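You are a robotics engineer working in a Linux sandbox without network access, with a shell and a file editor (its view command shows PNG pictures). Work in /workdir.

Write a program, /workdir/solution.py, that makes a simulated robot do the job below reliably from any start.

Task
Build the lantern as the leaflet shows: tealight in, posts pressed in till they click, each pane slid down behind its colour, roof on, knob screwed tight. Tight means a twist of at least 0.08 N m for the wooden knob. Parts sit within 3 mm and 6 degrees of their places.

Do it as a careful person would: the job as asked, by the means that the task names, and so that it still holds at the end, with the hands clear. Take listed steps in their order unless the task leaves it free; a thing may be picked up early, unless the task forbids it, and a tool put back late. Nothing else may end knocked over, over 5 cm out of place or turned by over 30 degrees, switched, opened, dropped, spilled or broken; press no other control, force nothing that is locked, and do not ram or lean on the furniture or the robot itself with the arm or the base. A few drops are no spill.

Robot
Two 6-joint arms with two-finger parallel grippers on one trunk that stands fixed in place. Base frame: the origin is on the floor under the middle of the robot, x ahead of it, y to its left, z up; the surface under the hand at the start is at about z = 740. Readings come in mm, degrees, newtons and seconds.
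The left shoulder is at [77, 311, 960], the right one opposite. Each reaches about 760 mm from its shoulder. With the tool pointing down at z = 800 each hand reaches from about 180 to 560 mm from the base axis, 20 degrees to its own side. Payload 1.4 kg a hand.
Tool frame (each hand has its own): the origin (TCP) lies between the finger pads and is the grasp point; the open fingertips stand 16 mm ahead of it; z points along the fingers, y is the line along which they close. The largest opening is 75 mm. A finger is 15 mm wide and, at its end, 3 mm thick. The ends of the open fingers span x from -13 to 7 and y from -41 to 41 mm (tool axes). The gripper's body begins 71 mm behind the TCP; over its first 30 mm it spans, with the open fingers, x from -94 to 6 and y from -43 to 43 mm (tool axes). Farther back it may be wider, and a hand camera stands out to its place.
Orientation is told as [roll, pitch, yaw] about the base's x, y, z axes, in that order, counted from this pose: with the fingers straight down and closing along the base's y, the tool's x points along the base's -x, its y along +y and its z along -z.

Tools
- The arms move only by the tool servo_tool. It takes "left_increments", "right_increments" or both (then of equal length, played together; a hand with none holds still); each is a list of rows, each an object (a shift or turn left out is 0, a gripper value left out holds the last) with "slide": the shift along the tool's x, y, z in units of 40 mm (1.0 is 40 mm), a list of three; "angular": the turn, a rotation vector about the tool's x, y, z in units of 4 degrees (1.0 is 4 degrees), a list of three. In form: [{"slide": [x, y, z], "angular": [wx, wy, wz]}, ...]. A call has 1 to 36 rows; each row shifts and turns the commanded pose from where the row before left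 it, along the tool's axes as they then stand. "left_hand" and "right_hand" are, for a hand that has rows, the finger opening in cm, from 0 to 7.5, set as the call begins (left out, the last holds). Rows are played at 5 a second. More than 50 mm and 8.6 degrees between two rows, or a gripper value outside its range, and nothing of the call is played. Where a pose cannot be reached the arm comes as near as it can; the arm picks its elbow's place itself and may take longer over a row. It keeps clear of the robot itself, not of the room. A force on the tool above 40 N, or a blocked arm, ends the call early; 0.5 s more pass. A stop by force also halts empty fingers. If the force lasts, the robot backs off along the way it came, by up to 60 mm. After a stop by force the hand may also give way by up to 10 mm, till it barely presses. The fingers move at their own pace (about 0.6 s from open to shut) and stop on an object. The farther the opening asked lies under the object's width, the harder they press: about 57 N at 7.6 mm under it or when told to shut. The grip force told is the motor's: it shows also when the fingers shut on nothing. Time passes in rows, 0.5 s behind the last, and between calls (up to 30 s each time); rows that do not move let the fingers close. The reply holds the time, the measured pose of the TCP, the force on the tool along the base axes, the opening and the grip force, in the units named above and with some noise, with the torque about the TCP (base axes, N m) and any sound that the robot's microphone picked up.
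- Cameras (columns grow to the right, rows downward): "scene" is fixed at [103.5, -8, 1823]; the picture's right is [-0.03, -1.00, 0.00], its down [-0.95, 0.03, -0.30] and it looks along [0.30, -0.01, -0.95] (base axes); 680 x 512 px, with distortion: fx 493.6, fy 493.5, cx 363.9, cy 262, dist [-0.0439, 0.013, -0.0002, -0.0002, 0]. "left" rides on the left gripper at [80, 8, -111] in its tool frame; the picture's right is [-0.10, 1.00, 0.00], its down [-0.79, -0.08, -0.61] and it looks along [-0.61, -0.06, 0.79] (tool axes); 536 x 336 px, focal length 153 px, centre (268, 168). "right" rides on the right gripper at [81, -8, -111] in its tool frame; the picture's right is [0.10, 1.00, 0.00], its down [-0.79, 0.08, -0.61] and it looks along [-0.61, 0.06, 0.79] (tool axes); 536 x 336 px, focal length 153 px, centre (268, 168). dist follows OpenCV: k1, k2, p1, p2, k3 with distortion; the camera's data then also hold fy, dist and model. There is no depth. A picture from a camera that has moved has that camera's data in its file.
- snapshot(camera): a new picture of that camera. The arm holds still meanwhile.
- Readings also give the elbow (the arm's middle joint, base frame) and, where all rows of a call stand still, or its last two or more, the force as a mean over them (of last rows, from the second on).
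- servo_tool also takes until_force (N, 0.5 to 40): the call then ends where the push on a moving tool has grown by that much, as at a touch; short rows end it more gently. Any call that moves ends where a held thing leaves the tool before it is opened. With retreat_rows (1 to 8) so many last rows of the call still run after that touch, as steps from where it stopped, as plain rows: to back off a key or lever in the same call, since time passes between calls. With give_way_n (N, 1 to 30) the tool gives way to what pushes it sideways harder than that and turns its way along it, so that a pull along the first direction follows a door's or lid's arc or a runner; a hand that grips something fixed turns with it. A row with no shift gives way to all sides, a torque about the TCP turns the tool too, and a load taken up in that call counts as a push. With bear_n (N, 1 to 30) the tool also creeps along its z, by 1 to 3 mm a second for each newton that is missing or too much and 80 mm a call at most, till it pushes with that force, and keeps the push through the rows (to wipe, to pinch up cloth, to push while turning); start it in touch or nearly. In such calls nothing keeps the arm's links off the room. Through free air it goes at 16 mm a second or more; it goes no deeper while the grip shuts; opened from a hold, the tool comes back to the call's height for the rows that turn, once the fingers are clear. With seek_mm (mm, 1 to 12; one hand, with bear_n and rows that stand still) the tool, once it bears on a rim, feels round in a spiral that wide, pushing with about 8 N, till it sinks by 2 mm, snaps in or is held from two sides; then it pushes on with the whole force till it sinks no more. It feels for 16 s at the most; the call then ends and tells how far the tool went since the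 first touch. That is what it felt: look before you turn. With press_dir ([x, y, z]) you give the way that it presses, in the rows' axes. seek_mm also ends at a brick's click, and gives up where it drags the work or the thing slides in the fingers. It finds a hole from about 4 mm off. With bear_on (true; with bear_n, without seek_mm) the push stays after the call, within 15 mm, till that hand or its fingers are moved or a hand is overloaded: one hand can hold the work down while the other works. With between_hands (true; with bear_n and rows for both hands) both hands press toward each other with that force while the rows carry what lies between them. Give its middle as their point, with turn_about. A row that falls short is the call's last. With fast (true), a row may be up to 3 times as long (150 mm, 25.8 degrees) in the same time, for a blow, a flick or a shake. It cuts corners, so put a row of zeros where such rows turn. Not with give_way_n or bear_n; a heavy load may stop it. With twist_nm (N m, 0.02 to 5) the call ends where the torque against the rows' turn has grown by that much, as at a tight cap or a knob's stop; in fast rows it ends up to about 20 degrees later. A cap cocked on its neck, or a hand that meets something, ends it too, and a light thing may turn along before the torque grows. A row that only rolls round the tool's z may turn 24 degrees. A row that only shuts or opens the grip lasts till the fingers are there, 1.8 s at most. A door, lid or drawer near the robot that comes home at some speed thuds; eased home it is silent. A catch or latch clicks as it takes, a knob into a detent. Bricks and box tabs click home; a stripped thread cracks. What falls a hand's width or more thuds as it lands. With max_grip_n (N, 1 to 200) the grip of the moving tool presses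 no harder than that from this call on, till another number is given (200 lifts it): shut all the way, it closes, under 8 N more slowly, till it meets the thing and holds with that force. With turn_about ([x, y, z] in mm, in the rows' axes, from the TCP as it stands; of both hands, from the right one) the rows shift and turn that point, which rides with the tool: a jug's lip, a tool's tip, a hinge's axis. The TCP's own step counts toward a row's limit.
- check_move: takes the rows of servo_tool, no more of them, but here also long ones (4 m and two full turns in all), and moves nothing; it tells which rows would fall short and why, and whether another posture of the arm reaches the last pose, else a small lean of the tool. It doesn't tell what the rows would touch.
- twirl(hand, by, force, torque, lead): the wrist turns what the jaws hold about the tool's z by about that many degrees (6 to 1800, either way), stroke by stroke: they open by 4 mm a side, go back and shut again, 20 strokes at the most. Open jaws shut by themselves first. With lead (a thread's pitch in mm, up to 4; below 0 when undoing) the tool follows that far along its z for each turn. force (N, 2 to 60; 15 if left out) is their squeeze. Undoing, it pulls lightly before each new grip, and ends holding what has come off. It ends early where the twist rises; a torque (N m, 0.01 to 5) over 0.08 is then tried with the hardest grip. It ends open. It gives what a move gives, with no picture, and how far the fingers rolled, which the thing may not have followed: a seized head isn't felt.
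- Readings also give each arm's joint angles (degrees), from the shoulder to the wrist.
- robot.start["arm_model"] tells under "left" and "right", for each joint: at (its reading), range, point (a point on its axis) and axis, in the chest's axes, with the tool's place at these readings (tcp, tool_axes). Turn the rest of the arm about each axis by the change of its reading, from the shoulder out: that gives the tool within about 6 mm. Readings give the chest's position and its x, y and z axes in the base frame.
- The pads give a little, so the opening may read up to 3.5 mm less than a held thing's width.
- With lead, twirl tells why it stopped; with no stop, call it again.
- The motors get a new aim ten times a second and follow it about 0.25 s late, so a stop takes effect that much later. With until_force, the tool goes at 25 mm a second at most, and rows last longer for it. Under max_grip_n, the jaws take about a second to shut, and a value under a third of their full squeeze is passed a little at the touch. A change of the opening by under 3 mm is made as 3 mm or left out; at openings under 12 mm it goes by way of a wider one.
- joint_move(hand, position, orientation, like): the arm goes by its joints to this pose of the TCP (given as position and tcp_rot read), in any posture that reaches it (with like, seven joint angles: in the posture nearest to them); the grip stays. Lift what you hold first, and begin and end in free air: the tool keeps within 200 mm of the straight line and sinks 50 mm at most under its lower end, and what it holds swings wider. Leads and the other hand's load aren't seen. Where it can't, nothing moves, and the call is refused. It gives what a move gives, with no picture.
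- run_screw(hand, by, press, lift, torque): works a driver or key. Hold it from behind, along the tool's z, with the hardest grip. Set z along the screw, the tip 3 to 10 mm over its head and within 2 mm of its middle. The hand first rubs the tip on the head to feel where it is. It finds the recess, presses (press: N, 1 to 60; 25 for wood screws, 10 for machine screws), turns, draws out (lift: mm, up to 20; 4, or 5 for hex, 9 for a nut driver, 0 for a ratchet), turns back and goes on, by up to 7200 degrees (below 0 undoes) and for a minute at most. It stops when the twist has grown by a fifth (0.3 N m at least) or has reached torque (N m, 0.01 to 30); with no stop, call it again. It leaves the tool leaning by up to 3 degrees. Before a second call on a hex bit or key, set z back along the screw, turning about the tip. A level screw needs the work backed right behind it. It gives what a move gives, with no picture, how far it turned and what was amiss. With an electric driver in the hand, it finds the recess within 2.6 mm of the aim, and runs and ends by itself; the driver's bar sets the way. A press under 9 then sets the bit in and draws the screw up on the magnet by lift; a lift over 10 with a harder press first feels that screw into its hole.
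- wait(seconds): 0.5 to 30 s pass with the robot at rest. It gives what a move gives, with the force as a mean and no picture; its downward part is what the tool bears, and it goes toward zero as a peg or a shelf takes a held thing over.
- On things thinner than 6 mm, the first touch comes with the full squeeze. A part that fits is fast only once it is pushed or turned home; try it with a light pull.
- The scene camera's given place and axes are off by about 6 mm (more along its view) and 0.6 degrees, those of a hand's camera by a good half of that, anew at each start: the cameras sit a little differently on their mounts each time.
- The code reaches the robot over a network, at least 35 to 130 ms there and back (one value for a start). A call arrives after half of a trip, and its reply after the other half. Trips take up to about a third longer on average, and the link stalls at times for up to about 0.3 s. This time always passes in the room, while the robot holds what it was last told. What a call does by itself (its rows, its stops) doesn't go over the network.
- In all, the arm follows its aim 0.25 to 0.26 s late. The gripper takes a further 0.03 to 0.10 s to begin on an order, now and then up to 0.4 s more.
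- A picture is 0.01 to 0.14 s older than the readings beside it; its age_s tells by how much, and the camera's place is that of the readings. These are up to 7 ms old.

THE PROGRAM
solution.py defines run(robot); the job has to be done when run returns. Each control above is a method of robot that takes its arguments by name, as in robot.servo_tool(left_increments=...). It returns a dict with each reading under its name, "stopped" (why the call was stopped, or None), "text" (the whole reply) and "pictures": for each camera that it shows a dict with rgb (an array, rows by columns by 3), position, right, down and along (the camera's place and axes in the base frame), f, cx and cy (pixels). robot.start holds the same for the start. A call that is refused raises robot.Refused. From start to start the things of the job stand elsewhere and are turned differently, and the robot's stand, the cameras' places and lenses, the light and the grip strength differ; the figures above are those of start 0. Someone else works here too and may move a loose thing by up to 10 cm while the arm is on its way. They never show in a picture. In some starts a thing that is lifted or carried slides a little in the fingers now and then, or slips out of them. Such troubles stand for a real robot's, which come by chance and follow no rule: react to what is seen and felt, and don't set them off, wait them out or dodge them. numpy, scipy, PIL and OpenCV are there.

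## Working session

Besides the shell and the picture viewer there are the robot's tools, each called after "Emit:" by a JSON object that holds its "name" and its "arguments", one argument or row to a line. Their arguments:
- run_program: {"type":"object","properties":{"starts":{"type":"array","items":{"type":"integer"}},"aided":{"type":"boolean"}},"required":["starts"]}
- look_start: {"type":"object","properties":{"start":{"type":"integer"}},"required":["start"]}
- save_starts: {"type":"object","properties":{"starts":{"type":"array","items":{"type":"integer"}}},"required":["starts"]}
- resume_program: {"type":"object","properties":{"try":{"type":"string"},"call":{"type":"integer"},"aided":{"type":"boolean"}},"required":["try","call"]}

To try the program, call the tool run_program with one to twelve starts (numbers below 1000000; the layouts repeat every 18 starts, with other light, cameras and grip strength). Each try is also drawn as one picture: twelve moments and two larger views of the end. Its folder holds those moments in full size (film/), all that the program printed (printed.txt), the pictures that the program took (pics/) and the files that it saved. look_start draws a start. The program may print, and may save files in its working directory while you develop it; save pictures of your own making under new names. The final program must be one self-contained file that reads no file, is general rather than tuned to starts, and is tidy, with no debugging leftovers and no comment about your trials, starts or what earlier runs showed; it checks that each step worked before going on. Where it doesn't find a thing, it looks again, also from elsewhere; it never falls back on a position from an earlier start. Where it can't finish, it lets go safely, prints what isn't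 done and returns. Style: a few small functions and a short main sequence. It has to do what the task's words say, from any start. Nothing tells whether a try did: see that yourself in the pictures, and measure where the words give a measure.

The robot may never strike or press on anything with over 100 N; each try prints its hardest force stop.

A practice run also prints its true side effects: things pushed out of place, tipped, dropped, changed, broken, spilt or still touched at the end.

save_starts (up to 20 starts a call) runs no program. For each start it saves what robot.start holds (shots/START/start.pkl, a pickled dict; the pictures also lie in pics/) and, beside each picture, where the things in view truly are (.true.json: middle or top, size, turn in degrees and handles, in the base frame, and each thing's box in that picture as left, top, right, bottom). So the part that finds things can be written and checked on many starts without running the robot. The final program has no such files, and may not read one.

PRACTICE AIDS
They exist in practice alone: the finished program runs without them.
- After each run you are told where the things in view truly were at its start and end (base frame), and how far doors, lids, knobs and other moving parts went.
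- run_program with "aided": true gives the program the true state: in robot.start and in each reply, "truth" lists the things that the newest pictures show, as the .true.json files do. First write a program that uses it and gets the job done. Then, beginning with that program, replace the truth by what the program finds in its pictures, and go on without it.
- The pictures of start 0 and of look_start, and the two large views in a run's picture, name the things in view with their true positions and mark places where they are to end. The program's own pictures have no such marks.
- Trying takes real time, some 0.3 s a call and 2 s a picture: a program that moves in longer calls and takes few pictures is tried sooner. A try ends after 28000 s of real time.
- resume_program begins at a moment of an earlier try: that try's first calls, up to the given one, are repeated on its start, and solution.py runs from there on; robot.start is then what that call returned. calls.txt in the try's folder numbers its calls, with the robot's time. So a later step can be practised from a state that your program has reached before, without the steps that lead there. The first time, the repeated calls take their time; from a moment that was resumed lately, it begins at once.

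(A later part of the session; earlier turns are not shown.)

View /workdir/runs/048_start200/film.png

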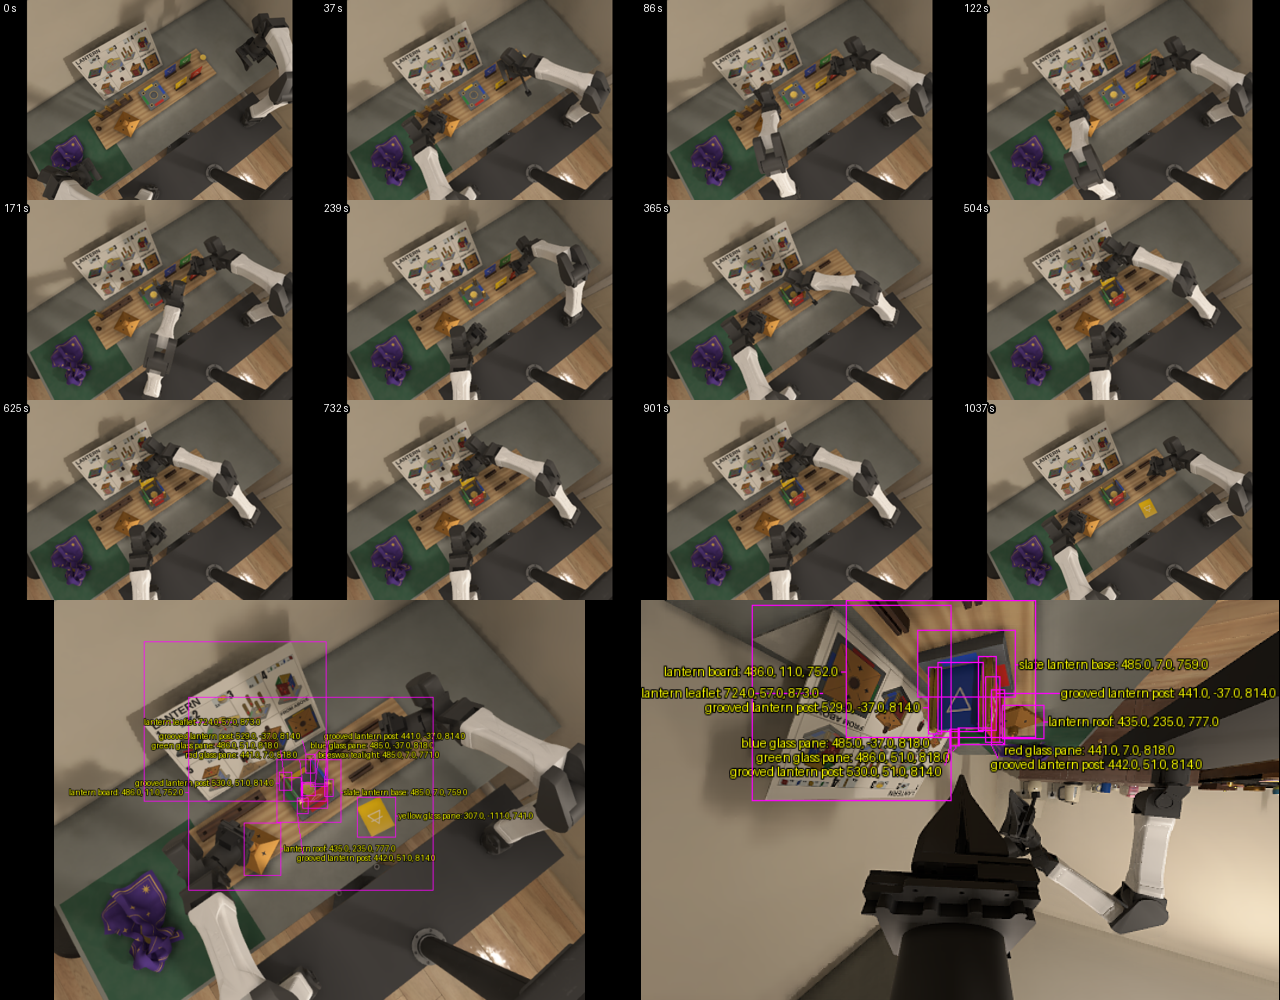

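```bash
cd /workdir; ls runs/048_start200 runs/048_start200/film; ls runs/048_start200/pics | wc -l;  ls runs/048_start200/pics | tail -150 | grep png | tr '\n' ' '; wc -l runs/048_start200/calls.txt; cat src/e_find.py
```

```text
runs/048_start200:
calls.txt
film
film.png
pics
printed.txt
solution.py

runs/048_start200/film:
00_0s.png
01_37s.png
02_86s.png
03_122s.png
04_171s.png
05_239s.png
06_365s.png
07_504s.png
08_625s.png
09_732s.png
10_901s.png
11_1037s.png
492
659_right.png 660_left.png 662_right.png 663_left.png 678_right.png 679_left.png 681_right.png 682_left.png 695_right.png 696_left.png 698_right.png 699_left.png 712_right.png 713_left.png 715_right.png 716_left.png 724_right.png 725_left.png 727_right.png 728_left.png 747_right.png 749_right.png 766_right.png 769_right.png 772_right.png 774_right.png 776_right.png 783_right.png 786_right.png 787_left.png 789_right.png 790_left.png 800_right.png 801_left.png 803_right.png 804_left.png 816_right.png 817_left.png 819_right.png 820_left.png 831_right.png 832_left.png 834_right.png 835_left.png 848_right.png 849_left.png 851_right.png 852_left.png 867_right.png 868_left.png 870_right.png 871_left.png 884_right.png 885_left.png 887_right.png 888_left.png 900_right.png 901_left.png 904_right.png 905_left.png 920_right.png 922_right.png 932_right.png 934_right.png 942_right.png 944_right.png 952_right.png 954_right.png 964_right.png 966_right.png 976_right.png 978_right.png 988_right.png 990_right.png 999_right.png 986 runs/048_start200/calls.txt
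# ------------------------------------------------------------------ finding things

SURE = 0.4      # a thing is there when this share of its outline shows
LOOKOUTS = [(10, 340), (0, 440), (-20, 220), (-100, 330), (0, 40)]     # these views cover one arm's side of the table
DRAWS = np.random.default_rng(0).normal(size=(2000, 6)) * np.linspace(0, 2, 2000)[:, None]


def base_in(view, height):
    """The base's frame and its bar colours, from four patches at this height round a square of the right size."""
    spots = []
    for colour in PANE_COLOURS:
        _, _, stats, middles = cv2.connectedComponentsWithStats((view.like(COLOURS[colour]) > 0.3).astype(np.uint8))
        middles = middles[1:][stats[1:, cv2.CC_STAT_AREA] >= 8][:20]
        rays = np.c_[(middles - view.centre) / view.f, np.ones(len(middles))] @ view.T[:3, :3].T
        spots.append(view.T[:3, 3] + rays * (height - view.T[2, 3]) / np.minimum(rays[:, 2:], -1e-3))
    if min(map(len, spots)) == 0:
        return None
    picks = grid(*[range(len(s)) for s in spots]).astype(int)
    points = np.stack([s[picks[:, k]] for k, s in enumerate(spots)], 1)
    spokes = (points - points.mean(1, keepdims=True)) @ [1, 1j, 0]
    yaw = np.angle((spokes ** 4).sum(1)) / 4
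    side = np.round((np.angle(spokes) - yaw[:, None]) / (np.pi / 2)).astype(int) % 4
    error = np.abs(spokes - BAR * np.exp(1j * (yaw[:, None] + side * np.pi / 2))).max(1)
    error[(np.sort(side) != np.arange(4)).any(1)] = np.inf
    k = error.argmin()
    if error[k] > 14:
        return None
    return shift(*points[k].mean(0)) @ spin(np.degrees(yaw[k])), [PANE_COLOURS[i] for i in np.argsort(side[k])]


def match(views, part, T, spread, frame=None):
    """The pose near T in which the part fits the pictures best: (share of its outline found, pose, covariance).

    Shifts and turns count along the axes of the frame, by default level ones through the part's middle.
    """
    frame = shift(*apply(T, part.shape.middle)) if frame is None else frame
    tries = DRAWS @ np.linalg.cholesky(spread).T

    def moved(x):
        return frame @ nudge(x) @ inv(frame) @ T

    def terms(x):
        return [(view, part.shape, inv(view.T) @ moved(x), part) for view in views]

    score = sum(search(view, part.shape, P, inv(view.T) @ moved(tries), part) for view, _, P, _ in terms(tries[0]))
    near, best = (fit(terms, spread, tries[k], doubt=0.012) for k in (0, score.argmax()))
    x, spread, found = best if best[2] > near[2] + 0.05 else near
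    return found, moved(x), spread


def recheck(views, part, T, narrow, wide, frame=None):
    """Like match, but stay close to T unless the pictures clearly show the part elsewhere."""
    kept, moved = (match(views, part, T, spread, frame) for spread in (narrow, wide))
    return moved if moved[0] > kept[0] + 0.1 else kept


def follow_base(view, base):
    """The base is loose as well: go by its bars where they show it clearly better than its last place does."""
    seen = base_in(view, 0)
    if seen and 6 < norm(gap(base.T, seen[0])) < 130:
        old, new = (match([view], base, T, variances(3, 3, .1, .1, .1, 3)) for T in (base.T, seen[0]))
        if new[0] > max(old[0] + 0.2, SURE):
            base.local, base.spread = new[1], variances(2, 2, 2)


def resting(part, attitude, place):
    """The part's pose when it lies in this attitude with its middle over the place."""
    x, y, _ = place - apply(attitude, part.shape.middle)
    return shift(x, y, ground(place) - apply(attitude, part.shape.rim)[:, 2].min()) @ attitude


def guess(view, part):
    """Poses on the ground that suit a picture, best first: patches of the part's colour, tried in every attitude."""
    xs, ys, size = np.arange(-220, 141, 5), np.arange(-600, 601, 5), np.median(part.shape.size)
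    places = grid(xs, ys, [0])
    places[:, 2] = ground(places) + 12
    points = apply(inv(view.T), places)
    beyond = points * (1 + 10 / (view.T[2, 3] - places[:, 2:]))     # where the same rays all but meet the ground
    like = view.sample(view.like(COLOURS[part.kind.colour]), view.pixels(points))
    like *= view.shows(beyond, part) & (norm(points) < 400)
    narrow, wide = (cv2.GaussianBlur(like.reshape(len(xs), -1), (0, 0), size / k).ravel() for k in (20, 6))
    patches, guesses = narrow - wide, []
    offsets = nudge(grid(*[np.linspace(-1, 1, 13) * (10 + size / 6)] * 2, *[[0]] * 4))
    for _ in range(5):
        place = places[patches.argmax()]
        patches[norm(places - place) < size] = -1
        for attitude in part.kind.rests:
            tries = offsets @ resting(part, attitude, place)
            score = search(view, part.shape, inv(view.T) @ tries[len(tries) // 2], inv(view.T) @ tries, part)
            guesses.append((score.max(), tries[score.argmax()]))
    return [T for _, T in sorted(guesses, key=first, reverse=True)]


def spot(view, part, likely, least):
    """Search a picture for a loose part. Once it has been handled, it may also have come to lie on top of something."""
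    def has_room(T):
        return all(clearance(part.shape, shift(z=9) @ T, shape, view.T @ P) > -2
                   for owner, shape, P in view.blockers if owner is not part)

    spread, handled, guesses = variances(4, 4, 2, part.kind.tilt, part.kind.tilt, 6), part.source is not None, []
    for T in guess(view, part):
        ray = view.T[:3, 3] - apply(T, part.shape.middle)
        ray /= ray[2]
        for P in [shift(*ray * z) @ T for z in ((0, 8, 16) if handled else (0,))]:
            if len(guesses) < 6 and has_room(P):
                propped = block_diag(np.outer(ray, ray) * 36, variances(7, 7, 0))
                guesses.append(match([view], part, P, spread + handled * propped))
                break
    matches = [match([view], part, T, spread) for T in likely] + [m for m in guesses if has_room(m[1])]
    found, T, spread = max(matches, key=first, default=(0, None, None))
    if found > least:
        part.put(T)
        part.spread = spread
    return found > least


def sight(camera, part):
    """The direction from the part to the camera, along the part's axes."""
    return unit(apply(inv(part.T), camera[:3, 3]) - part.shape.middle)


def edge_on(camera, part):
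    """A pane that is seen from its edge tells next to nothing of where it is."""
    return part.is_pane and abs(sight(camera, part)[0]) < 0.24


def dazzles(view, part):
    """A lying post may mirror the lamp, and then shows white."""
    green = view.sample(view.rgb, view.pixels(apply(inv(view.T) @ part.T, part.shape.rim)))[:, 1]
    return part.kind is POST and abs(part.T[2, 2]) < 0.5 and np.mean(green > 190) > 0.08


def confirm(view, part):
    """May a part still be about where it was? If so, take over what the picture adds."""
    if edge_on(view.T, part):
        return True
    spread = part.spread + variances(1, 1, .7, .5, .5, .5)
    found, T, spread = recheck([view], part, part.T, spread, spread + variances(4, 4, .7, 2, 2, 3))
    if found > SURE:
        part.put(T, part.carrier)
        part.spread = spread
    return found > SURE or dazzles(view, part)


def look_at(arm, part, point, distance, yaw):
    """Take a picture that shows the point clear of the fingers, from about this distance and direction."""
    choices = []
    for turn, lean in grid(np.arange(-90, 91, 30), (10, 25, 40, 55)):
        camera = tool(turn, lean) @ arm.mount
        goal = tool(turn, lean, point - apply(camera, unit(np.array([0, -0.3, 1])) * distance))
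        effort = arm.effort([goal], arm.width) + abs(turn - yaw) / 60 + lean / 30
        if part.local is not None:      # a pane is best seen on its face, and a post's peg from the side
            camera = goal @ arm.mount
            effort += 9 * edge_on(camera, part) + 6 * (part.kind is POST) * abs(sight(camera, part)[2])
        choices.append((effort, goal))
    effort, goal = min(choices, key=first)
    if effort == np.inf:
        raise Trouble(f"the {arm.side} camera cannot get there")
    arm.travel(goal)
    return arm.look()


def find(arm, part):
    """Look for a part from one place after another, and then once more from close by."""
    likely = [T for T in (part.T, part.source) if T is not None]
    places = [apply(T, part.shape.middle) for T in likely]
    places += [np.array([x, y * arm.sign, BOARD_TOP]) for x, y in LOOKOUTS]
    for k, place in enumerate(places * 2):
        part.put(None)
        yaw, least = (0, 0.65 if part.kind is POST else 0.5) if k < len(places) else (-45 * arm.sign, SURE)
        with suppress(Trouble):
            if spot(look_at(arm, part, place, 270, yaw), part, likely, SURE):
                close = look_at(arm, part, apply(part.T, part.shape.middle), 140 + part.shape.size.max() / 2, yaw)
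                if spot(close, part, [part.T], least):
                    return
    part.put(None)
    raise Trouble(f"the {part.name} is nowhere to be seen")


def find_base(bench):
    """Look down with both hands till the base shows, and get to know their cameras on the way."""
    arms, views = (bench.right, bench.left), {}
    stations = (-30, 380, 220), (-10, 400, 130), (-40, 340, 150), (0, 330, 200), (-20, 430, 170)
    for k, (yaw, x, y) in enumerate(stations):
        for arm in arms:
            arm.swing(arm.aim(tool(yaw * arm.sign, 25, (x, y * arm.sign, 950)))[1])
            views.setdefault(arm, [View(arm.robot.start["pictures"][arm.side])]).append(arm.snapshot())
        seen = [base for arm in arms for view in views[arm][1:] if (base := base_in(view, TABLE_HEIGHT - TABLE_TOP))]
        if k > 0 and seen and all([arm.find_fingers(views[arm]) for arm in arms]):
            break
    if not seen:
        raise Trouble("the lantern's base is nowhere to be seen")
    return seen[-1]


def kit_parts(sides):
    """The parts in the leaflet's order, each with its place on the base. Posts and panes come in the board's racks."""
    corners = [(1, -1), (1, 1), (-1, -1), (-1, 1)]
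    posts = [Part("post", POST.shape, shift(x, y, -8), POST, shift(i * SOCKET, j * SOCKET, -1))
             for (x, y), (i, j) in zip(POST_RACK, corners)]
    slots = [shift(x, y, BOARD_TOP) @ pitch(2.7) for x, y in PANE_RACK]
    panes = [Part(colour + " pane", PANES[colour].shape, slot, PANES[colour], spin(90 * k) @ shift(SOCKET))
             for k, (colour, slot) in enumerate(zip(sides, slots))]
    return [Part("tealight", TEALIGHT.shape, None, TEALIGHT, shift(z=-5)), *posts, *panes,
            Part("roof", ROOF.shape, None, ROOF, shift(z=94)), Part("knob", KNOB.shape, None, KNOB, shift(z=141))]


def scan(arm):
    """Three pictures of this arm's half of the board; they teach how far its readings are off."""
    views = []
    for yaw, lean, x, y, z in ((-25, 10, -100, 150, 220), (-50, 35, -40, 140, 170), (10, 30, -70, 200, 190)):
        arm.swing(arm.aim(tool(yaw * arm.sign, lean, (x, y * arm.sign, z)))[1])
        views.append(arm.look())
    if not arm.drift.seen:
        raise Trouble("the board cannot be made out")
    return views


def sort_panes(panes, views):
    """See which colour stands in which rack."""
    def score(pane, owner):
        seen = [(view, inv(view.T) @ owner.T) for view in views]
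        return sum(search(view, pane.shape, T, T[None], owner)[0] for view, T in seen)

    slots, scores = [pane.T for pane in panes], [[score(pane, owner) for owner in panes] for pane in panes]
    for pane, k in zip(panes, linear_sum_assignment(scores, maximize=True)[1]):
        pane.put(slots[k])


def survey(bench):
    """Find the base and learn how the kit is laid out round it."""
    bench.frame, sides = find_base(bench)
    bench.base = Part("base", base_shape(sides), np.eye(4))
    bench.base.spread = variances(1, 1, 1)
    bench.parts = kit_parts(sides)
    scan(bench.left)
    sort_panes([part for part in bench.parts if part.is_pane], scan(bench.right))
```

```bash
cd /workdir; ls runs/048_start200/pics | grep png | sort -n | awk -F_ '$1>400 && $1<660' | tr '\n' ' '; sed -n 440,540p runs/048_start200/calls.txt | cut -c1-150
```

```text
402_right.png 406_right.png 407_left.png 409_right.png 410_left.png 422_right.png 423_left.png 426_right.png 427_left.png 437_right.png 438_left.png 440_right.png 441_left.png 455_right.png 456_left.png 458_right.png 459_left.png 473_right.png 474_left.png 476_right.png 477_left.png 491_right.png 492_left.png 494_right.png 495_left.png 509_right.png 510_left.png 512_right.png 513_left.png 522_right.png 523_left.png 525_right.png 526_left.png 544_right.png 546_right.png 557_right.png 559_right.png 567_right.png 569_right.png 587_right.png 590_right.png 593_right.png 595_right.png 597_right.png 603_right.png 606_right.png 607_left.png 609_right.png 610_left.png 622_right.png 623_left.png 625_right.png 626_left.png 641_right.png 642_left.png 644_right.png 645_left.png 659_right.png 440 461.3 s servo_tool
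441 462.3 s servo_tool
442 463.9 s servo_tool
443 465.4 s servo_tool
444 467.0 s servo_tool
445 468.5 s servo_tool
446 472.9 s servo_tool
447 473.0 s snapshot
448 473.1 s snapshot
449 474.4 s servo_tool
450 474.4 s snapshot
451 474.5 s snapshot
452 475.6 s servo_tool
453 476.4 s servo_tool
454 477.1 s servo_tool
455 478.1 s servo_tool
456 479.1 s servo_tool
457 480.0 s servo_tool
458 481.0 s servo_tool
459 482.6 s servo_tool
460 484.1 s servo_tool
461 485.7 s servo_tool
462 487.2 s servo_tool
463 491.4 s servo_tool
464 491.5 s snapshot
465 491.6 s snapshot
466 492.7 s servo_tool
467 492.7 s snapshot
468 492.8 s snapshot
469 493.9 s servo_tool
470 494.8 s servo_tool
471 495.8 s servo_tool
472 497.0 s servo_tool
473 497.9 s servo_tool
474 498.9 s servo_tool
475 500.1 s servo_tool
476 501.4 s servo_tool
477 501.5 s snapshot
478 501.6 s snapshot
479 502.9 s servo_tool
480 502.9 s snapshot
481 503.0 s snapshot
482 504.1 s servo_tool
483 504.8 s servo_tool
484 505.6 s servo_tool
485 506.6 s servo_tool
486 507.6 s servo_tool
487 508.6 s servo_tool
488 509.6 s servo_tool
489 510.7 s servo_tool
490 512.3 s servo_tool
491 513.8 s servo_tool
492 515.4 s servo_tool
493 519.2 s servo_tool
494 520.7 s servo_tool
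495 521.7 s servo_tool
496 523.2 s servo_tool
497 525.6 s servo_tool
498 525.7 s snapshot
499 527.0 s servo_tool
500 527.0 s snapshot
501 527.9 s servo_tool
502 528.7 s servo_tool
503 529.4 s servo_tool
504 530.4 s servo_tool
505 531.4 s servo_tool
506 532.3 s servo_tool
507 533.3 s servo_tool
508 534.2 s servo_tool
509 535.6 s servo_tool
510 535.7 s snapshot
511 536.6 s servo_tool
512 536.6 s snapshot
513 537.5 s servo_tool
514 538.5 s servo_tool
515 539.5 s servo_tool
516 540.4 s servo_tool
517 541.4 s servo_tool
518 542.3 s servo_tool
519 543.7 s servo_tool
520 543.8 s snapshot
521 544.7 s servo_tool
522 544.7 s snapshot
523 545.6 s servo_tool
524 546.4 s servo_tool
525 547.1 s servo_tool
526 548.1 s servo_tool
527 549.0 s servo_tool
528 550.0 s servo_tool
529 551.0 s servo_tool
530 551.9 s servo_tool
531 552.9 s servo_tool
532 553.9 s servo_tool
533 554.8 s servo_tool
534 555.8 s servo_tool
535 556.7 s servo_tool
536 558.5 s servo_tool
537 560.1 s servo_tool
538 564.2 s servo_tool
539 564.3 s snapshot
540 567.2 s servo_tool
```

```bash
cd /workdir; cat > tmp/mont.py <<'E'
import sys, cv2, numpy as np, glob
run, scale, cols = sys.argv[1], float(sys.argv[2]), int(sys.argv[3])
ims=[]
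for k in sys.argv[4:]:
    f=glob.glob(f'/workdir/runs/{run}/pics/{int(k):03d}_*.png')[0]
    im=cv2.imread(f)
    import os
    c=os.environ.get('BOX')
    if c:
        x0,y0,x1,y1=map(int,c.split(','))
        im=im[y0:y1,x0:x1]
    im=cv2.resize(im,None,fx=scale,fy=scale,interpolation=cv2.INTER_CUBIC)
    cv2.putText(im,f.split('/')[-1],(4,14),0,0.5,(0,255,255),1)
    ims.append(im)
while len(ims)%cols: ims.append(ims[0]*0)
cv2.imwrite('/workdir/tmp/a.png',np.vstack([np.hstack(ims[i:i+cols]) for i in range(0,len(ims),cols)]))
E
BOX=130,20,410,260 python tmp/mont.py 048_start200 1.8 3 406 409 422 407 410 423
```

```text
(no output)
```

View /workdir/tmp/a.png

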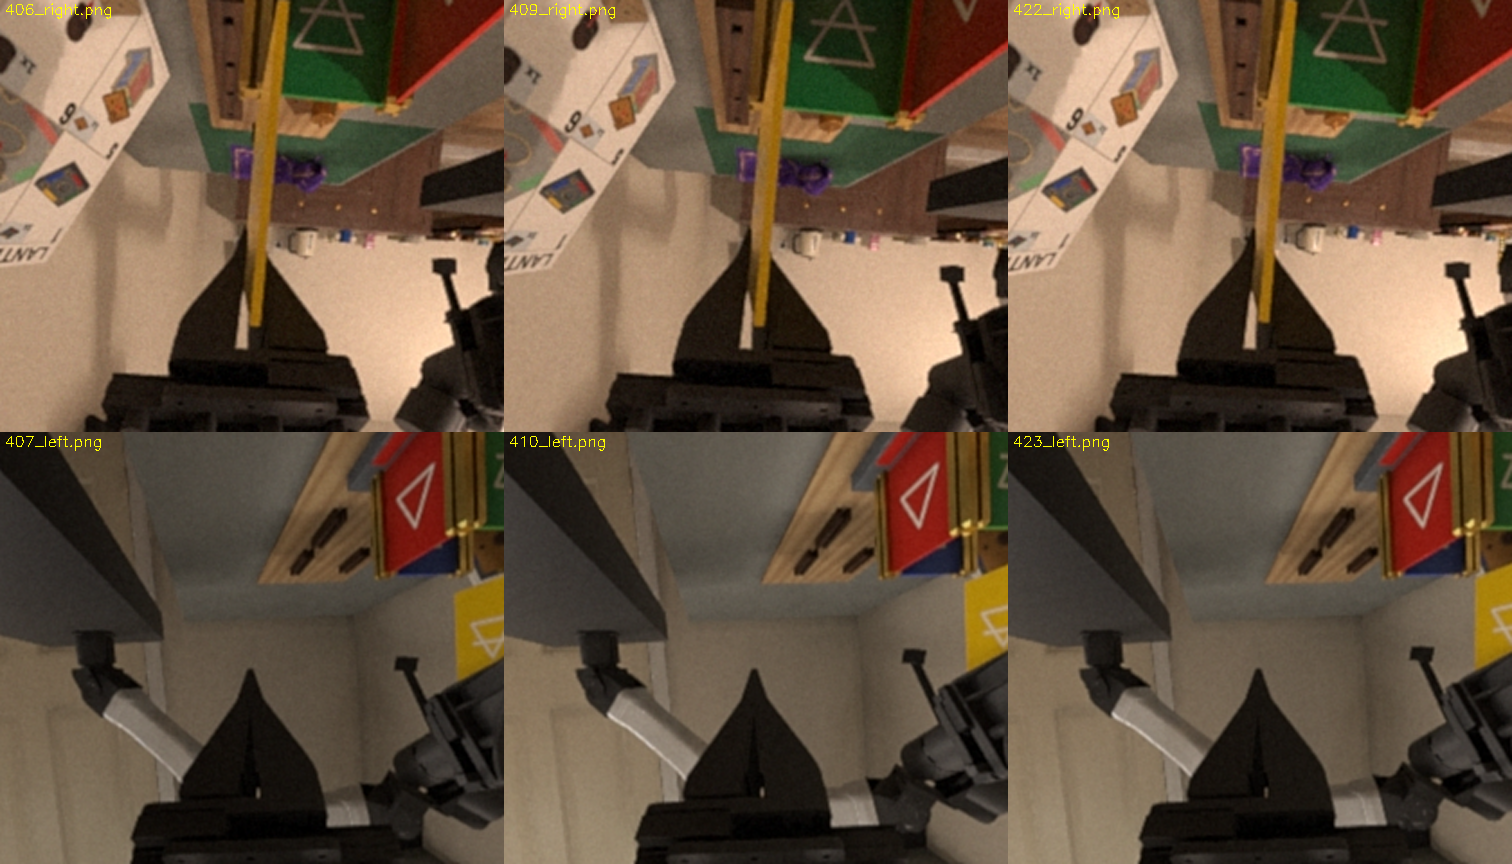

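```bash
cd /workdir/src; cat z_dev.py; cat mk.sh; ./mk.sh; cat lv.py
```

```text
# ------------------------------------------------------------------ development aids
import pickle, time, sys, traceback
np.set_printoptions(precision=1, suppress=True, linewidth=220)
CALLS = []
LOG, STATE = [], dict(n=0, bench=None, cpu=time.process_time(), wall=time.time())
class Counted:
    def __init__(self, robot):
        self.robot, self.start, self.Refused = robot, robot.start, robot.Refused
        STATE["truth"] = robot.start.get("truth")
    def __getattr__(self, name):
        f = getattr(self.robot, name)
        def call(**kw):
            STATE["n"] += 1
            if STATE.get("t", 0) > 1600: raise RuntimeError("too long")
            r = f(**kw)
            if "t" in r: STATE["t"] = r["t"]
            if r.get("truth"): STATE["truth"] = r["truth"]
            s = [l for l in r["text"].split("\n") if "heard" in l or "out of reach" in l]
            if s or r.get("stopped"): say("   !!", r.get("stopped") or "", s)
            return r
        return call
def say(*a):
    print("[%d %.0fs]" % (STATE["n"], STATE.get("t", 0)), *a)
def short(T):
    return None if T is None else gap(np.eye(4), T)
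def wrap(owner, name, after=None, before=None):
    f = owner[name] if isinstance(owner, dict) else getattr(owner, name)
    def g(*a, **k):
        if before: before(*a, **k)
        r = f(*a, **k)
        if after: after(r, *a, **k)
        return r
    owner.__setitem__(name, g) if isinstance(owner, dict) else setattr(owner, name, g)
G = globals()
def _snap(view, arm):
    view.index = len(LOG)
    LOG.append(dict(side=arm.side, rgb=view.rgb.clip(0, 255).astype(np.uint8), read=view.read, T=view.read, n=STATE["n"], marks=[], f=view.f, truth=STATE.get("truth"),
                    width=arm.width, q=arm.q, reading=arm.reading, gain=np.median(arm.gains or [1], axis=0)))
wrap(Arm, "snapshot", _snap)
def _preloc(arm, view): STATE["before"] = arm.T
def _loc(view, arm, _):
    LOG[view.index].update(T=view.T, found=view.found, tool=arm.T, mount=arm.mount, frame=arm.bench.frame, blockers=[(getattr(o, "name", None) or o.side, getattr(o, "width", None), T) for o, s, T in view.blockers])
    say("    look", arm.side[0], view.index, "%.2f" % view.found, "jump", gap(STATE["before"], arm.T), "base", short(arm.bench.base.T)[[0, 1, 5]])
wrap(Arm, "locate", _loc, _preloc)
def _match(r, views, part, T, spread, frame=None):
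    caller = sys._getframe(2).f_code.co_name
    for v in views: LOG[v.index]["marks"].append(dict(name=part.name, T0=T, T=r[1], found=r[0], caller=caller, spread=spread, frame=frame))
    fr = shift(*apply(T, part.shape.middle)) if frame is None else frame
    if part.name == "base": say("     base?", "%.2f" % r[0], short(r[1])[[0, 1, 5]])
    if caller == "at_home": say("    ", caller, part.name, [v.index for v in views], "%.2f ()" % r[0], "moved", short(inv(fr) @ r[1] @ inv(T) @ fr), true_of(part, r[1]))
def true_of(part, T):
    truth = STATE.get("truth") or []
    if "base0" not in STATE:
        for t in truth:
            if t["name"] == "lantern board": STATE["base0"] = np.array([*t["centre"][:2], 769.])
            if t["name"] == "blue glass pane" and "base0" not in STATE and t["centre"][2] < 800: STATE["base0"] = np.array(t["centre"]) - [57, -160, 29]
    mid = apply(T, part.shape.middle)
    c = [(norm(np.array(t["centre"]) - STATE["base0"] - mid), k) for k, t in enumerate(truth) if part.name.split()[0] in t["name"] and "centre" in t and "base0" in STATE]
    if not c: return ""
    t = truth[min(c)[1]]
    return "| est %s true %s tilt %s" % (mid, np.array(t["centre"]) - STATE["base0"], t["tilt"])
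wrap(G, "match", _match)
def _recheck(r, views, part, T, spread, wide, frame=None):
    fr = shift(*apply(T, part.shape.middle)) if frame is None else frame
    say("    ", sys._getframe(2).f_code.co_name, part.name, [v.index for v in views], "%.2f" % r[0], "(%.2f %.2f)" % tuple(m["found"] for m in LOG[views[0].index]["marks"][-2:]), "moved", short(inv(fr) @ r[1] @ inv(T) @ fr), true_of(part, r[1]))
wrap(G, "recheck", _recheck)
wrap(G, "spot", lambda r, view, part, likely, least: say("   spot", part.name, view.index, r, short(part.local), np.array([m["found"] for m in LOG[view.index]["marks"]]) * 100))
wrap(Arm, "find_fingers", lambda r, arm, views: say("fingers", arm.side, r, gap(arm.given_mount, arm.mount)[:3]))
def _yl(T):
    z, y = T[:3, 2], T[:3, 1]
    return "yaw %.0f lean %.0f" % (np.degrees(np.arctan2(-y[0], y[1])), np.degrees(np.arctan2(z[0] * y[1] - z[1] * y[0], -z[2])))
wrap(Arm, "scout", lambda r, arm, stops: r[-1].max() > .1 and say("    swing lack %.2f" % r[-1].max(), len(stops), r[2][r[-1].argmax()][:3, 3]))
wrap(G, "plan", lambda r, arm, part, s, t: sys._getframe(2).f_code.co_name != "install" or say("  plan", part.name, "%.1f" % r[0], "" if r[1] is None else _yl(r[2] @ r[1]) + " -> " + _yl(r[3] @ r[1]), "cpu %.0f" % (time.process_time() - STATE["cpu"])))
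wrap(Arm, "swing", lambda r, arm, q: say("    swing", arm.side[0], arm.T[:3, 3], _yl(arm.T), "lag", (arm.reading - arm.command)[:3, 3]))
wrap(Arm, "fingers", lambda r, arm, o, **k: say("    fingers", arm.side[0], o, "->", arm.width, arm.reply[arm.side + "_grip_force"]))
wrap(Arm, "settle", lambda r, arm, goal, *a: say("    settled", arm.T[:3, 3] - goal[:3, 3], gap(goal, arm.T)[3:], "lag", (arm.reading - arm.command)[:3, 3]))
def _play(r, arm, *a, **k):
    f = sys._getframe(2)
    CALLS.append(dict(n=STATE["n"], side=arm.side, by=f.f_code.co_name, command=arm.command, reading=arm.reading, q=arm.q, J=arm.kin.forward(arm.q)[1], T=arm.T,
                      force=arm.reply[arm.side + "_wrist_force"], torque=arm.reply[arm.side + "_wrist_torque"]))
    if f.f_code.co_name in ("sink", "press"):
        part, target = f.f_locals.get("part") or f.f_locals["post"], f.f_locals["target"]
        say("     ", f.f_code.co_name, part.T[:3, 3] - target[:3, 3], short(part.T @ inv(target))[3:], "lag", (arm.reading - arm.command)[:3, 3], "limit %.1f" % f.f_locals.get("limit", 0), "F", np.array(arm.reply[arm.side + "_wrist_force"]), gap(arm.command, arm.reading)[3:], true_of(part, part.T)[-38:] if part.kind is POST else "")
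    if "twist_nm" in k:
        say("      stroke", arm.T[:3, 3], _yl(arm.T), "lag", (arm.reading - arm.command)[:3, 3], "M", arm.reply[arm.side + "_wrist_torque"], arm.width)
wrap(Arm, "play", _play)
def checkpoint(name):
    class P(pickle.Pickler):
        def persistent_id(self, o):
            if isinstance(o, Counted): return "robot"
            if isinstance(o, type) and o.__name__ in G and o.__module__ == Part.__module__ and o.__name__ not in ("Rotation", "ConvexHull"): return o.__name__
            return NAMED.get(id(o))
    P(open(f"cp_{name}.pkl", "wb")).dump((STATE["n"], STATE["bench"]))
NAMED = {id(eval(e)): e for k in ["TEALIGHT", "POST", "ROOF", "KNOB"] + ["PANES['%s']" % c for c in PANE_COLOURS] for e in (k, k + ".shape")}
def restore(robot, path):
    class U(pickle.Unpickler):
        def persistent_load(self, k): return robot if k == "robot" else eval(k, G)
    STATE["n"], bench = U(open(path, "rb")).load()
    for arm in bench.left, bench.right:
        arm.clicked = False; arm.kin.range[2, 0] = 20; arm.kin.easy = arm.kin.range + [12, -12]
    bench.board.shape, bench.base.shape = BOARD, base_shape(["yellow", "green", "red", "blue"])
    return bench
def _begin(arm, part, *a):
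    STATE["bench"] = arm.bench
    k = arm.bench.parts.index(part)
    say("=====", part.name, k); checkpoint(STATE["n"])
wrap(G, "insist", None, _begin)
_run = run
def run(robot):
    robot = Counted(robot)
    if RESUME:
        G["survey"], real = lambda b: None, Bench
        restored = restore(robot, RESUME)
        G["Bench"] = type("Bench", (real,), dict(__new__=lambda c, r: restored))
    try:
        _run(robot)
    except Exception:
        print(traceback.format_exc())
    finally:
        say("END cpu %.0f wall %.0f" % (time.process_time() - STATE["cpu"], time.time() - STATE["wall"]), "\n" + " " * 1800)
        pickle.dump(LOG, open("log.pkl", "wb"))
        pickle.dump(CALLS, open("calls.pkl", "wb"))
#!/bin/bash
# mk.sh [checkpoint path] [experiment file] : development build;  mk.sh final : clean build
cd /workdir/src
if [ "$1" = final ]; then cat [a-g]_*.py > ../solution.py
else (cat [a-g]_*.py z_dev.py; echo "RESUME = '$1'"; [ -n "$2" ] && cat $2) > ../solution.py; fi
python -c "import ast;ast.parse(open('/workdir/solution.py').read())" && wc -l ../solution.py
1497 ../solution.py
"""lv.py RUN scale cols idx...  : logged pictures with the fitted outlines"""
import sys, pickle, glob
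exec(''.join(open(f).read() for f in sorted(glob.glob('/workdir/src/[a-g]_*.py'))))
np.set_printoptions(precision=1,suppress=True,linewidth=200)
def kind_of(name):
    return PANES[name.split()[0]] if 'pane' in name else dict(tealight=TEALIGHT,post=POST,roof=ROOF,knob=KNOB)[name]
SIDES=['yellow','green','red','blue']; BASE=base_shape(SIDES)
def shape_of(name,width=None):
    return hand_shape(round(width)) if name in('left','right') else BOARD if name=='board' else BASE if name=='base' else kind_of(name).shape
def loadlog(run): return pickle.load(open(glob.glob('/workdir/runs/%s*/log.pkl'%run)[0],'rb'))
def logged(e):
    v=View(dict(rgb=e['rgb'],f=e['f'],cx=268,cy=168,right=[1,0,0],down=[0,1,0],along=[0,0,1],position=[0,0,0])); v.T=e['T']; v.read=e['read']; v.found=e.get('found')
    v.blockers=[(sys.intern(n),shape_of(n,w),T) for n,w,T in e.get('blockers',[])]
    return v
def canvas(view, sc=3):
    return cv2.resize(view.rgb.clip(0, 255).astype(np.uint8), None, fx=sc, fy=sc, interpolation=cv2.INTER_CUBIC)
def draw(im, view, shape, T, owner=None, col=(255, 0, 255)):
    sc = im.shape[1] / view.rgb.shape[1]
    index, normal, weight = view.outline(shape, T, owner)
    for u in view.pixels(apply(T, shape.point[index])):
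        x, y = np.round((u + .5) * sc - 1).astype(int)
        im[max(y, 0):y + 2, max(x, 0):x + 2] = col
    return im
def save(ims,cols=1,name='a'):
    ims=list(ims)
    while len(ims)%cols: ims.append(ims[0]*0)
    cv2.imwrite(f'/workdir/tmp/{name}.png',np.vstack([np.hstack(ims[i:i+cols]) for i in range(0,len(ims),cols)])[...,::-1])
def render(e,i,sc,crop=None,marks=True):
    v=logged(e); im=canvas(v,sc)
    if marks:
        for n,s,T in v.blockers:
            if n in('board','base'): draw(im,v,s,T,n,(0,255,255))
    txt=''
    if e['marks']:
        m=max(e['marks'],key=lambda m:m['found']); v.blockers=[b for b in v.blockers if b[0]!=m['name'] or b[0]=='post' and norm(b[2][:3,3]-(inv(v.T)@m['T0'])[:3,3])>15]
        if marks: draw(im,v,shape_of(m['name']),inv(v.T)@m['T'],None)
        txt='%s %.2f'%(m['name'],m['found'])
    if crop:
        c=v.pixels(apply(inv(v.T)@m['T'],shape_of(m['name']).middle)) if e['marks'] else np.array([268,168])
        x,y=(np.clip(c,[crop,crop],[536-crop,336-crop])*sc).astype(int); r=int(crop*sc); im=np.ascontiguousarray(im[y-r:y+r,x-r:x+r])
    cv2.putText(im,'%d %s %s'%(i,e['side'][0],txt),(5,20),0,.6,(255,255,0),2)
    return im
if __name__=='__main__' and sys.argv[0].endswith('lv.py'):
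    import os
    log=loadlog(sys.argv[1]); crop=int(os.environ.get('CROP',0))
    save([render(log[int(i)],int(i),float(sys.argv[2]),crop,not os.environ.get('RAW')) for i in sys.argv[4:]],int(sys.argv[3]))
```

Emit:
{"name": "run_program", "arguments": {
  "starts": [200,203],
  "aided": true
}}

```text
start 200: the program ran to its end; ended at 868 s after 606 calls; force stops 0; side effects: none; picture: runs/049_start200/film.png
truly, at the start (base frame, mm): beeswax tealight middle [510.0, -380.0, 756.0], turned -113.0 degrees; red glass pane middle [442.0, -265.0, 798.0], turned -90.0 degrees; blue glass pane middle [542.0, -150.0, 798.0], turned -90.0 degrees; yellow glass pane middle [442.0, -155.0, 798.0], turned -90.0 degrees; green glass pane middle [542.0, -260.0, 798.0], turned -90.0 degrees; lantern roof middle [434.0, 234.0, 777.0], turned -61.0 degrees; grooved lantern post middle [553.0, 325.0, 807.0], turned -90.0 degrees; grooved lantern post middle [553.0, 265.0, 807.0], turned -90.0 degrees; grooved lantern post middle [553.0, 205.0, 807.0], turned -90.0 degrees; grooved lantern post middle [553.0, 145.0, 807.0], turned -90.0 degrees; wooden knob middle [505.0, 380.0, 766.0], turned -90.0 degrees; purple moon cloth middle [418.0, 605.0, 763.0], its own corners [[350.0, 643.0, 740.0], [337.0, 532.0, 741.0], [557.0, 514.0, 740.0], [476.0, 714.0, 740.0]], 38% lying open
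truly, at the end (base frame, mm): red glass pane middle [442.0, 9.0, 818.0], turned -91.0 degrees; blue glass pane middle [485.0, -35.0, 818.0], turned 179.0 degrees; lantern roof middle [486.0, 8.0, 891.0], turned -90.0 degrees; grooved lantern post middle [442.0, 53.0, 814.0], turned -91.0 degrees; grooved lantern post middle [441.0, -35.0, 814.0], turned -91.0 degrees; grooved lantern post middle [529.0, -36.0, 814.0], turned -91.0 degrees; wooden knob middle [486.0, 8.0, 927.0], turned -31.0 degrees; slate lantern base middle [486.0, 8.0, 759.0], turned -91.0 degrees; lantern board middle [486.0, 10.0, 752.0], turned -90.0 degrees; lantern leaflet middle [724.0, 57.0, 873.0], turned -92.0 degrees
]     fingers l 40 -> 40.0 0.1
[600 861s]     look l 150 0.88 jump [ 0.2 -0.1 -0.1  0.   0.   0. ] base [ 0.3 -1.4 -0.6]
[603 863s]     look l 151 0.91 jump [ 0.2  0.2 -0.  -0.   0.  -0. ] base [ 0.3 -1.4 -0.6]
[604 863s]     look r 152 0.75 jump [-0.  0.  0. -0.  0.  0.] base [-0.  -1.9 -1.1]
[604 863s]      at_home knob [151, 152] 0.70 () moved [-0.4  0.8  0.3 -0.1 -0.   0. ] | est [ -0.5  -1.1 158.1] true [  1.  -2. 158.] tilt 0
The lantern is built.
[604 863s]     swing lack 1.26 2 [ -3.8  24.8 185.8]
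[605 864s]     swing l [ -5.1  24.4 224.8] yaw 6 lean 40 lag [-1.3 -0.4 -0.9]
[606 868s]     swing l [-69.4 190.8 201. ] yaw -64 lean 55 lag [0.5 0.8 1. ]
[606 868s] END cpu 47 wall 1263

start 203: the program ran to its end; ended at 845 s after 576 calls; force stops 0; side effects: none; picture: runs/049_start203/film.png
truly, at the start (base frame, mm): beeswax tealight middle [472.0, -396.0, 755.0], turned -168.0 degrees; red glass pane middle [392.0, -265.0, 798.0], turned -90.0 degrees; blue glass pane middle [492.0, -150.0, 798.0], turned -90.0 degrees; yellow glass pane middle [392.0, -155.0, 798.0], turned -90.0 degrees; green glass pane middle [492.0, -260.0, 798.0], turned -90.0 degrees; lantern roof middle [399.0, 230.0, 777.0], turned -82.0 degrees; grooved lantern post middle [503.0, 325.0, 807.0], turned -90.0 degrees; grooved lantern post middle [503.0, 265.0, 807.0], turned -90.0 degrees; grooved lantern post middle [503.0, 205.0, 807.0], turned -90.0 degrees; grooved lantern post middle [503.0, 145.0, 807.0], turned -90.0 degrees; wooden knob middle [443.0, 341.0, 762.0], turned 157.0 degrees; purple moon cloth middle [368.0, 605.0, 763.0], its own corners [[300.0, 643.0, 740.0], [287.0, 532.0, 741.0], [507.0, 514.0, 740.0], [426.0, 714.0, 740.0]], 38% lying open
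truly, at the end (base frame, mm): red glass pane middle [393.0, 9.0, 818.0], turned -90.0 degrees; blue glass pane middle [437.0, -35.0, 818.0], turned 180.0 degrees; lantern roof middle [437.0, 9.0, 891.0], turned -89.0 degrees; grooved lantern post middle [393.0, 53.0, 814.0], turned -90.0 degrees; grooved lantern post middle [393.0, -35.0, 814.0], turned -90.0 degrees; grooved lantern post middle [481.0, -35.0, 814.0], turned -180.0 degrees; wooden knob middle [437.0, 9.0, 927.0], turned -166.0 degrees; slate lantern base middle [437.0, 9.0, 759.0], turned -90.0 degrees; lantern board middle [436.0, 9.0, 752.0], turned -90.0 degrees; lantern leaflet middle [669.0, 30.0, 873.0], turned -90.0 degrees
gers l 40 -> 40.0 0.1
[570 837s]     look l 140 0.88 jump [ 0.5 -0.  -0.1  0.   0.1  0. ] base [ 0.3 -0.3 -0. ]
[573 839s]     look l 141 0.94 jump [ 0.5  0.1 -0.1  0.   0.   0.1] base [ 0.3 -0.3 -0. ]
[574 839s]     look r 142 0.80 jump [-0.   0.1  0.1 -0.   0.   0. ] base [ 0.9 -1.5 -0.3]
[574 839s]      at_home knob [141, 142] 0.73 () moved [ 0.7  1.6  0.  -0.1  0.   0. ] | est [  1.6   0.1 157.8] true [  2.  -1. 158.] tilt 0
The lantern is built.
[574 839s]     swing lack 1.06 2 [ -5.3  26.  188.9]
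[575 841s]     swing l [ -5.   27.6 228. ] yaw 5 lean 40 lag [ 0.3  1.6 -0.9]
[576 845s]     swing l [-72.3 191.1 200. ] yaw -64 lean 55 lag [-2.4  1.2  0.1]
[576 845s] END cpu 44 wall 1222
```

```bash
cd /workdir; awk '/===== yellow/,/===== roof/' runs/049_start200/printed.txt | cut -c1-210 | head -90
```

```text
[341 365s] ===== yellow pane 5
[341 365s]   plan yellow pane 2.1 yaw 90 lean 57 -> yaw 90 lean 57 cpu 29
[342 367s]     swing l [-217.6   77.9  201.3] yaw -78 lean 56 lag [-2.5 -2.1  1.3]
[342 367s]     swing lack 1.06 2 [ -6.4 -58.8 109.5]
[342 367s]     swing lack 0.38 3 [ -43.3 -144.3  104.1]
[342 367s]     swing lack 0.10 3 [ -0.9 -45.7 127.9]
[342 367s]     swing lack 0.68 3 [ -56.9 -133.   103.4]
[343 369s]     swing r [-56.2 -59.8 206. ] yaw 8 lean 31 lag [ 0.3 -1.  -3.5]
[344 373s]     swing r [ -46.7 -150.2  109.9] yaw 90 lean 57 lag [-0.2 -0.3 -0. ]
[345 373s]     look r 98 0.64 jump [ 0.   0.7 -0.1 -0.3 -0.1  0. ] base [-0.4 -0.4 -0.2]
[347 374s]     look r 99 0.66 jump [ 0.2 -0.6 -0.1  0.  -0.1 -0.1] base [-0.2 -0.4 -0.2]
[349 375s]     look r 100 0.57 jump [ 0.1 -0.2 -0.4  0.   0.   0.1] base [-0.1 -0.3 -0.2]
[350 376s]     settled [ 0.2 -0.1 -0.6] [0.2 0.1 0.2] lag [-0.7  0.2  0.3]
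[351 378s]     fingers r 0 -> 2.2 56.9
[353 380s]     look r 101 0.62 jump [ 0.4  0.3  0.3 -0.1 -0.  -0. ] base [-0.3 -0.3 -0.3]
[353 380s]     swing lack 1.12 2 [ 36.1 -33.2 174.7]
[353 380s]     swing lack 0.80 3 [ 24.8 -69.9 182.2]
[353 380s]     swing lack 0.40 3 [ 24.2 -84.3 191.1]
[353 380s]     swing lack 0.89 3 [-15.  -70.6 179.6]
[354 383s]     swing r [-14.9 -31.3 276.3] yaw 90 lean 56 lag [-1.1  1.9  1.6]
[355 384s]     swing r [ 41.   13.5 201.8] yaw 90 lean 57 lag [-2.9 -1.   2.1]
[356 384s]     look r 102 0.87 jump [ 1.2  0.2 -0.4  0.1  0.1  0.1] base [-0.3 -0.3 -0.3]
[357 384s]     look l 103 0.82 jump [-0.2  0.1  0.   0.   0.  -0. ] base [ 0.1 -0.3 -0.3]
[357 384s]      watch yellow pane [102, 103] 0.60 (0.60 0.61) moved [ 0.5  0.3 -0.6  0.   0.2  0.1] | est [ 38.6  -3.8 170.3] true [ 40.  -4. 170.] tilt 0
[359 386s]     look r 104 0.89 jump [ 0.1 -0.2 -0.1  0.1 -0.  -0. ] base [ 0.1 -0.3 -0.3]
[360 386s]     look l 105 0.84 jump [-0.2  0.1  0.   0.   0.  -0. ] base [ 0.3 -0.3 -0.3]
[360 386s]      watch yellow pane [104, 105] 0.69 (0.69 0.69) moved [ 0.1  0.4 -0.6  0.  -0.3  0.1] | est [ 41.8  -3.1 156.5] true [ 42.  -2. 156.] tilt 0
[363 389s]     settled [ 0.5 -0.2 -1.3] [0.1 0.  0.1] lag [-0.  -1.6 -3.8]
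[364 390s]       sink [ -0.2   0.5 101.9] [ 0.1  0.  -0.1] lag [-0.4 -1.1 -3.1] limit 5.3 F [-0.4 -0.8 -0.8] [0.1 0.5 0.4] 
[365 391s]       sink [  0.5  -0.  100.6] [ 0.1 -0.   0.1] lag [ 0.  -1.3 -0.9] limit 5.3 F [2.  0.6 0.9] [0.  0.5 0.3] 
[366 392s]       sink [-0.3  0.8 94.1] [0.1 0.1 0.2] lag [-0.4 -0.5 -3.9] limit 5.3 F [8.5 1.9 0.6] [-0.2  0.4  0.3] 
[367 393s]       sink [ 0.6 -0.6 91.1] [ 0.1 -0.   0. ] lag [ 0.3 -1.5 -3.4] limit 5.3 F [8.2 3.4 0.2] [-0.1  0.4  0.3] 
[368 394s]       sink [ 0.4 -0.7 68.8] [ 0.2 -0.3  0.1] lag [-0.1 -2.1 -0.6] limit 5.3 F [3.1 0.4 2. ] [-0.   0.2  0. ] 
[369 396s]       sink [-0.3  0.3 45.5] [ 0.  -0.   0.1] lag [-0.6 -1.3  1.1] limit 5.3 F [1.3 0.  1.4] [-0.1  0.2 -0. ] 
[370 397s]       sink [-0.2  0.9 22.9] [ 0.1 -0.2  0.1] lag [-1.  -0.7  3.4] limit 5.3 F [-0.8 -2.   3. ] [-0.1  0.1 -0.2] 
[371 399s]       sink [-0.7  3.8 13.8] [2.  0.5 0.2] lag [-1.1 -0.1 13.9] limit 5.3 F [-5.4 -8.8 14.6] [-0.5 -1.8  0.2] 
[373 404s]     look r 106 0.91 jump [ 0.5  0.2 -0.   0.  -0.   0. ] base [ 0.3 -0.3 -0.3]
[374 404s]     look l 107 0.84 jump [-0.1  0.1 -0.1  0.  -0.  -0. ] base [ 0.  -1.  -0.6]
[374 404s]      watch yellow pane [106, 107] 0.67 (0.67 0.67) moved [ 0.2  0.3  0.7  0.  -0.7  0.1] | est [ 42.2   0.1 154. ] true [ 42.   1. 153.] tilt 3
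[376 405s]     look r 108 0.90 jump [-0.1  0.1 -0.   0.  -0.   0. ] base [ 0.  -1.  -0.6]
[377 405s]     look l 109 0.83 jump [-0.1  0.1 -0.   0.   0.  -0. ] base [-0.  -1.2 -0.6]
[377 405s]      watch yellow pane [108, 109] 0.69 (0.69 0.69) moved [-0.7  0.4 -0.   0.1 -0.1  0.2] | est [ 41.   -2.  156.4] true [ 43.  -2. 156.] tilt 1
[380 408s]     settled [ 0.7 -0.9  1.1] [ 0.1  0.1 -0.1] lag [ 0.  -2.1 -1.6]
[381 409s]       sink [ -1.5  -1.2 101.9] [-0.2  0.1 -0. ] lag [-1.5 -2.7 -3.4] limit 5.0 F [8.7 2.4 0. ] [-0.2  0.5  0.7] 
[382 410s]       sink [  0.4   0.6 101.4] [-0.1 -0.2  0.1] lag [-1.2 -1.7 -0.3] limit 5.0 F [-5.4 -3.  -1.6] [-0.1  0.5  0.4] 
[383 411s]       sink [ 0.7 -0.1 97.7] [-0.1 -0.2  0.1] lag [-0.7 -1.9 -0.4] limit 5.0 F [2.2 1.3 0.8] [-0.1  0.6  0.3] 
[384 412s]       sink [ 0.4 -0.2 92.6] [-0.1 -0.1 -0.1] lag [-0.6 -1.9 -2. ] limit 5.0 F [5.5 1.2 0.7] [-0.   0.7  0.3] 
[385 413s]       sink [ 0.1  0.4 89. ] [-0.1 -0.   0. ] lag [-0.6 -1.3 -2.1] limit 5.0 F [-2.1 -1.7 -0.8] [-0.1  0.7  0.3] 
[386 415s]       sink [ 1.2 -1.  63.5] [ 0.   0.  -0.1] lag [ 0.5 -2.4 -2.6] limit 5.0 F [-11.5  -4.3  -2.5] [0.  0.7 0.4] 
[387 416s]       sink [ 0.7 -0.5 40.6] [0.1 0.  0. ] lag [ 0.7 -2.7 -0.5] limit 5.0 F [0.8 0.  0.8] [-0.   0.6  0.4] 
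[388 418s]       sink [-0.1  0.9 16.2] [ 0.6 -0.3  0. ] lag [-0.2 -2.3  0.3] limit 5.0 F [-5.1 -3.9  1.6] [0.1 0.1 0.2] 
[389 419s]       sink [-0.3  0.3  5.4] [ 0.2 -0.  -0. ] lag [-0.5 -2.4  1.6] limit 5.0 F [ 0.1 -1.1  2.1] [0.1 0.  0.2] 
[390 420s]       sink [-0.2 -0.2  0.9] [-0.1  0.3 -0. ] lag [-0.1 -2.3  0.4] limit 5.0 F [-8.1 -4.4  1.2] [-0.   0.2  0.5] 
[391 421s]       sink [-0.3  0.  -1. ] [-0.1  0.3 -0. ] lag [ 0.  -2.2  2. ] limit 5.0 F [ 0.7 -3.7  4.8] [-0.1  0.3  0.7] 
[392 422s]       sink [-0.1  0.  -1.9] [-0.2  0.3  0.1] lag [ 0.2 -1.9  4.6] limit 5.0 F [ 0.5 -3.   8. ] [-0.3  0.4  0.9] 
[393 423s]       sink [-0.1  2.2 -2.9] [ 1.   0.1 -0.1] lag [-0.1 -1.4  7.6] limit 5.0 F [ 3.8 -4.  10.8] [-0.2 -0.6  0.9] 
[395 426s]     fingers r 30 -> 30.2 0.0
[397 428s]     look r 110 0.79 jump [ 0.8 -0.3 -0.   0.   0.1 -0. ] base [-1.  -1.  -1.2]
[398 428s]     look l 111 0.82 jump [-0.1 -0.1  0.   0.  -0.  -0. ] base [-0.3 -1.1 -0.8]
[399 430s]     swing r [ -71.3 -191.1  199.5] yaw 65 lean 56 lag [-1.3 -1.1 -0.7]
[399 430s] ===== roof 9
```

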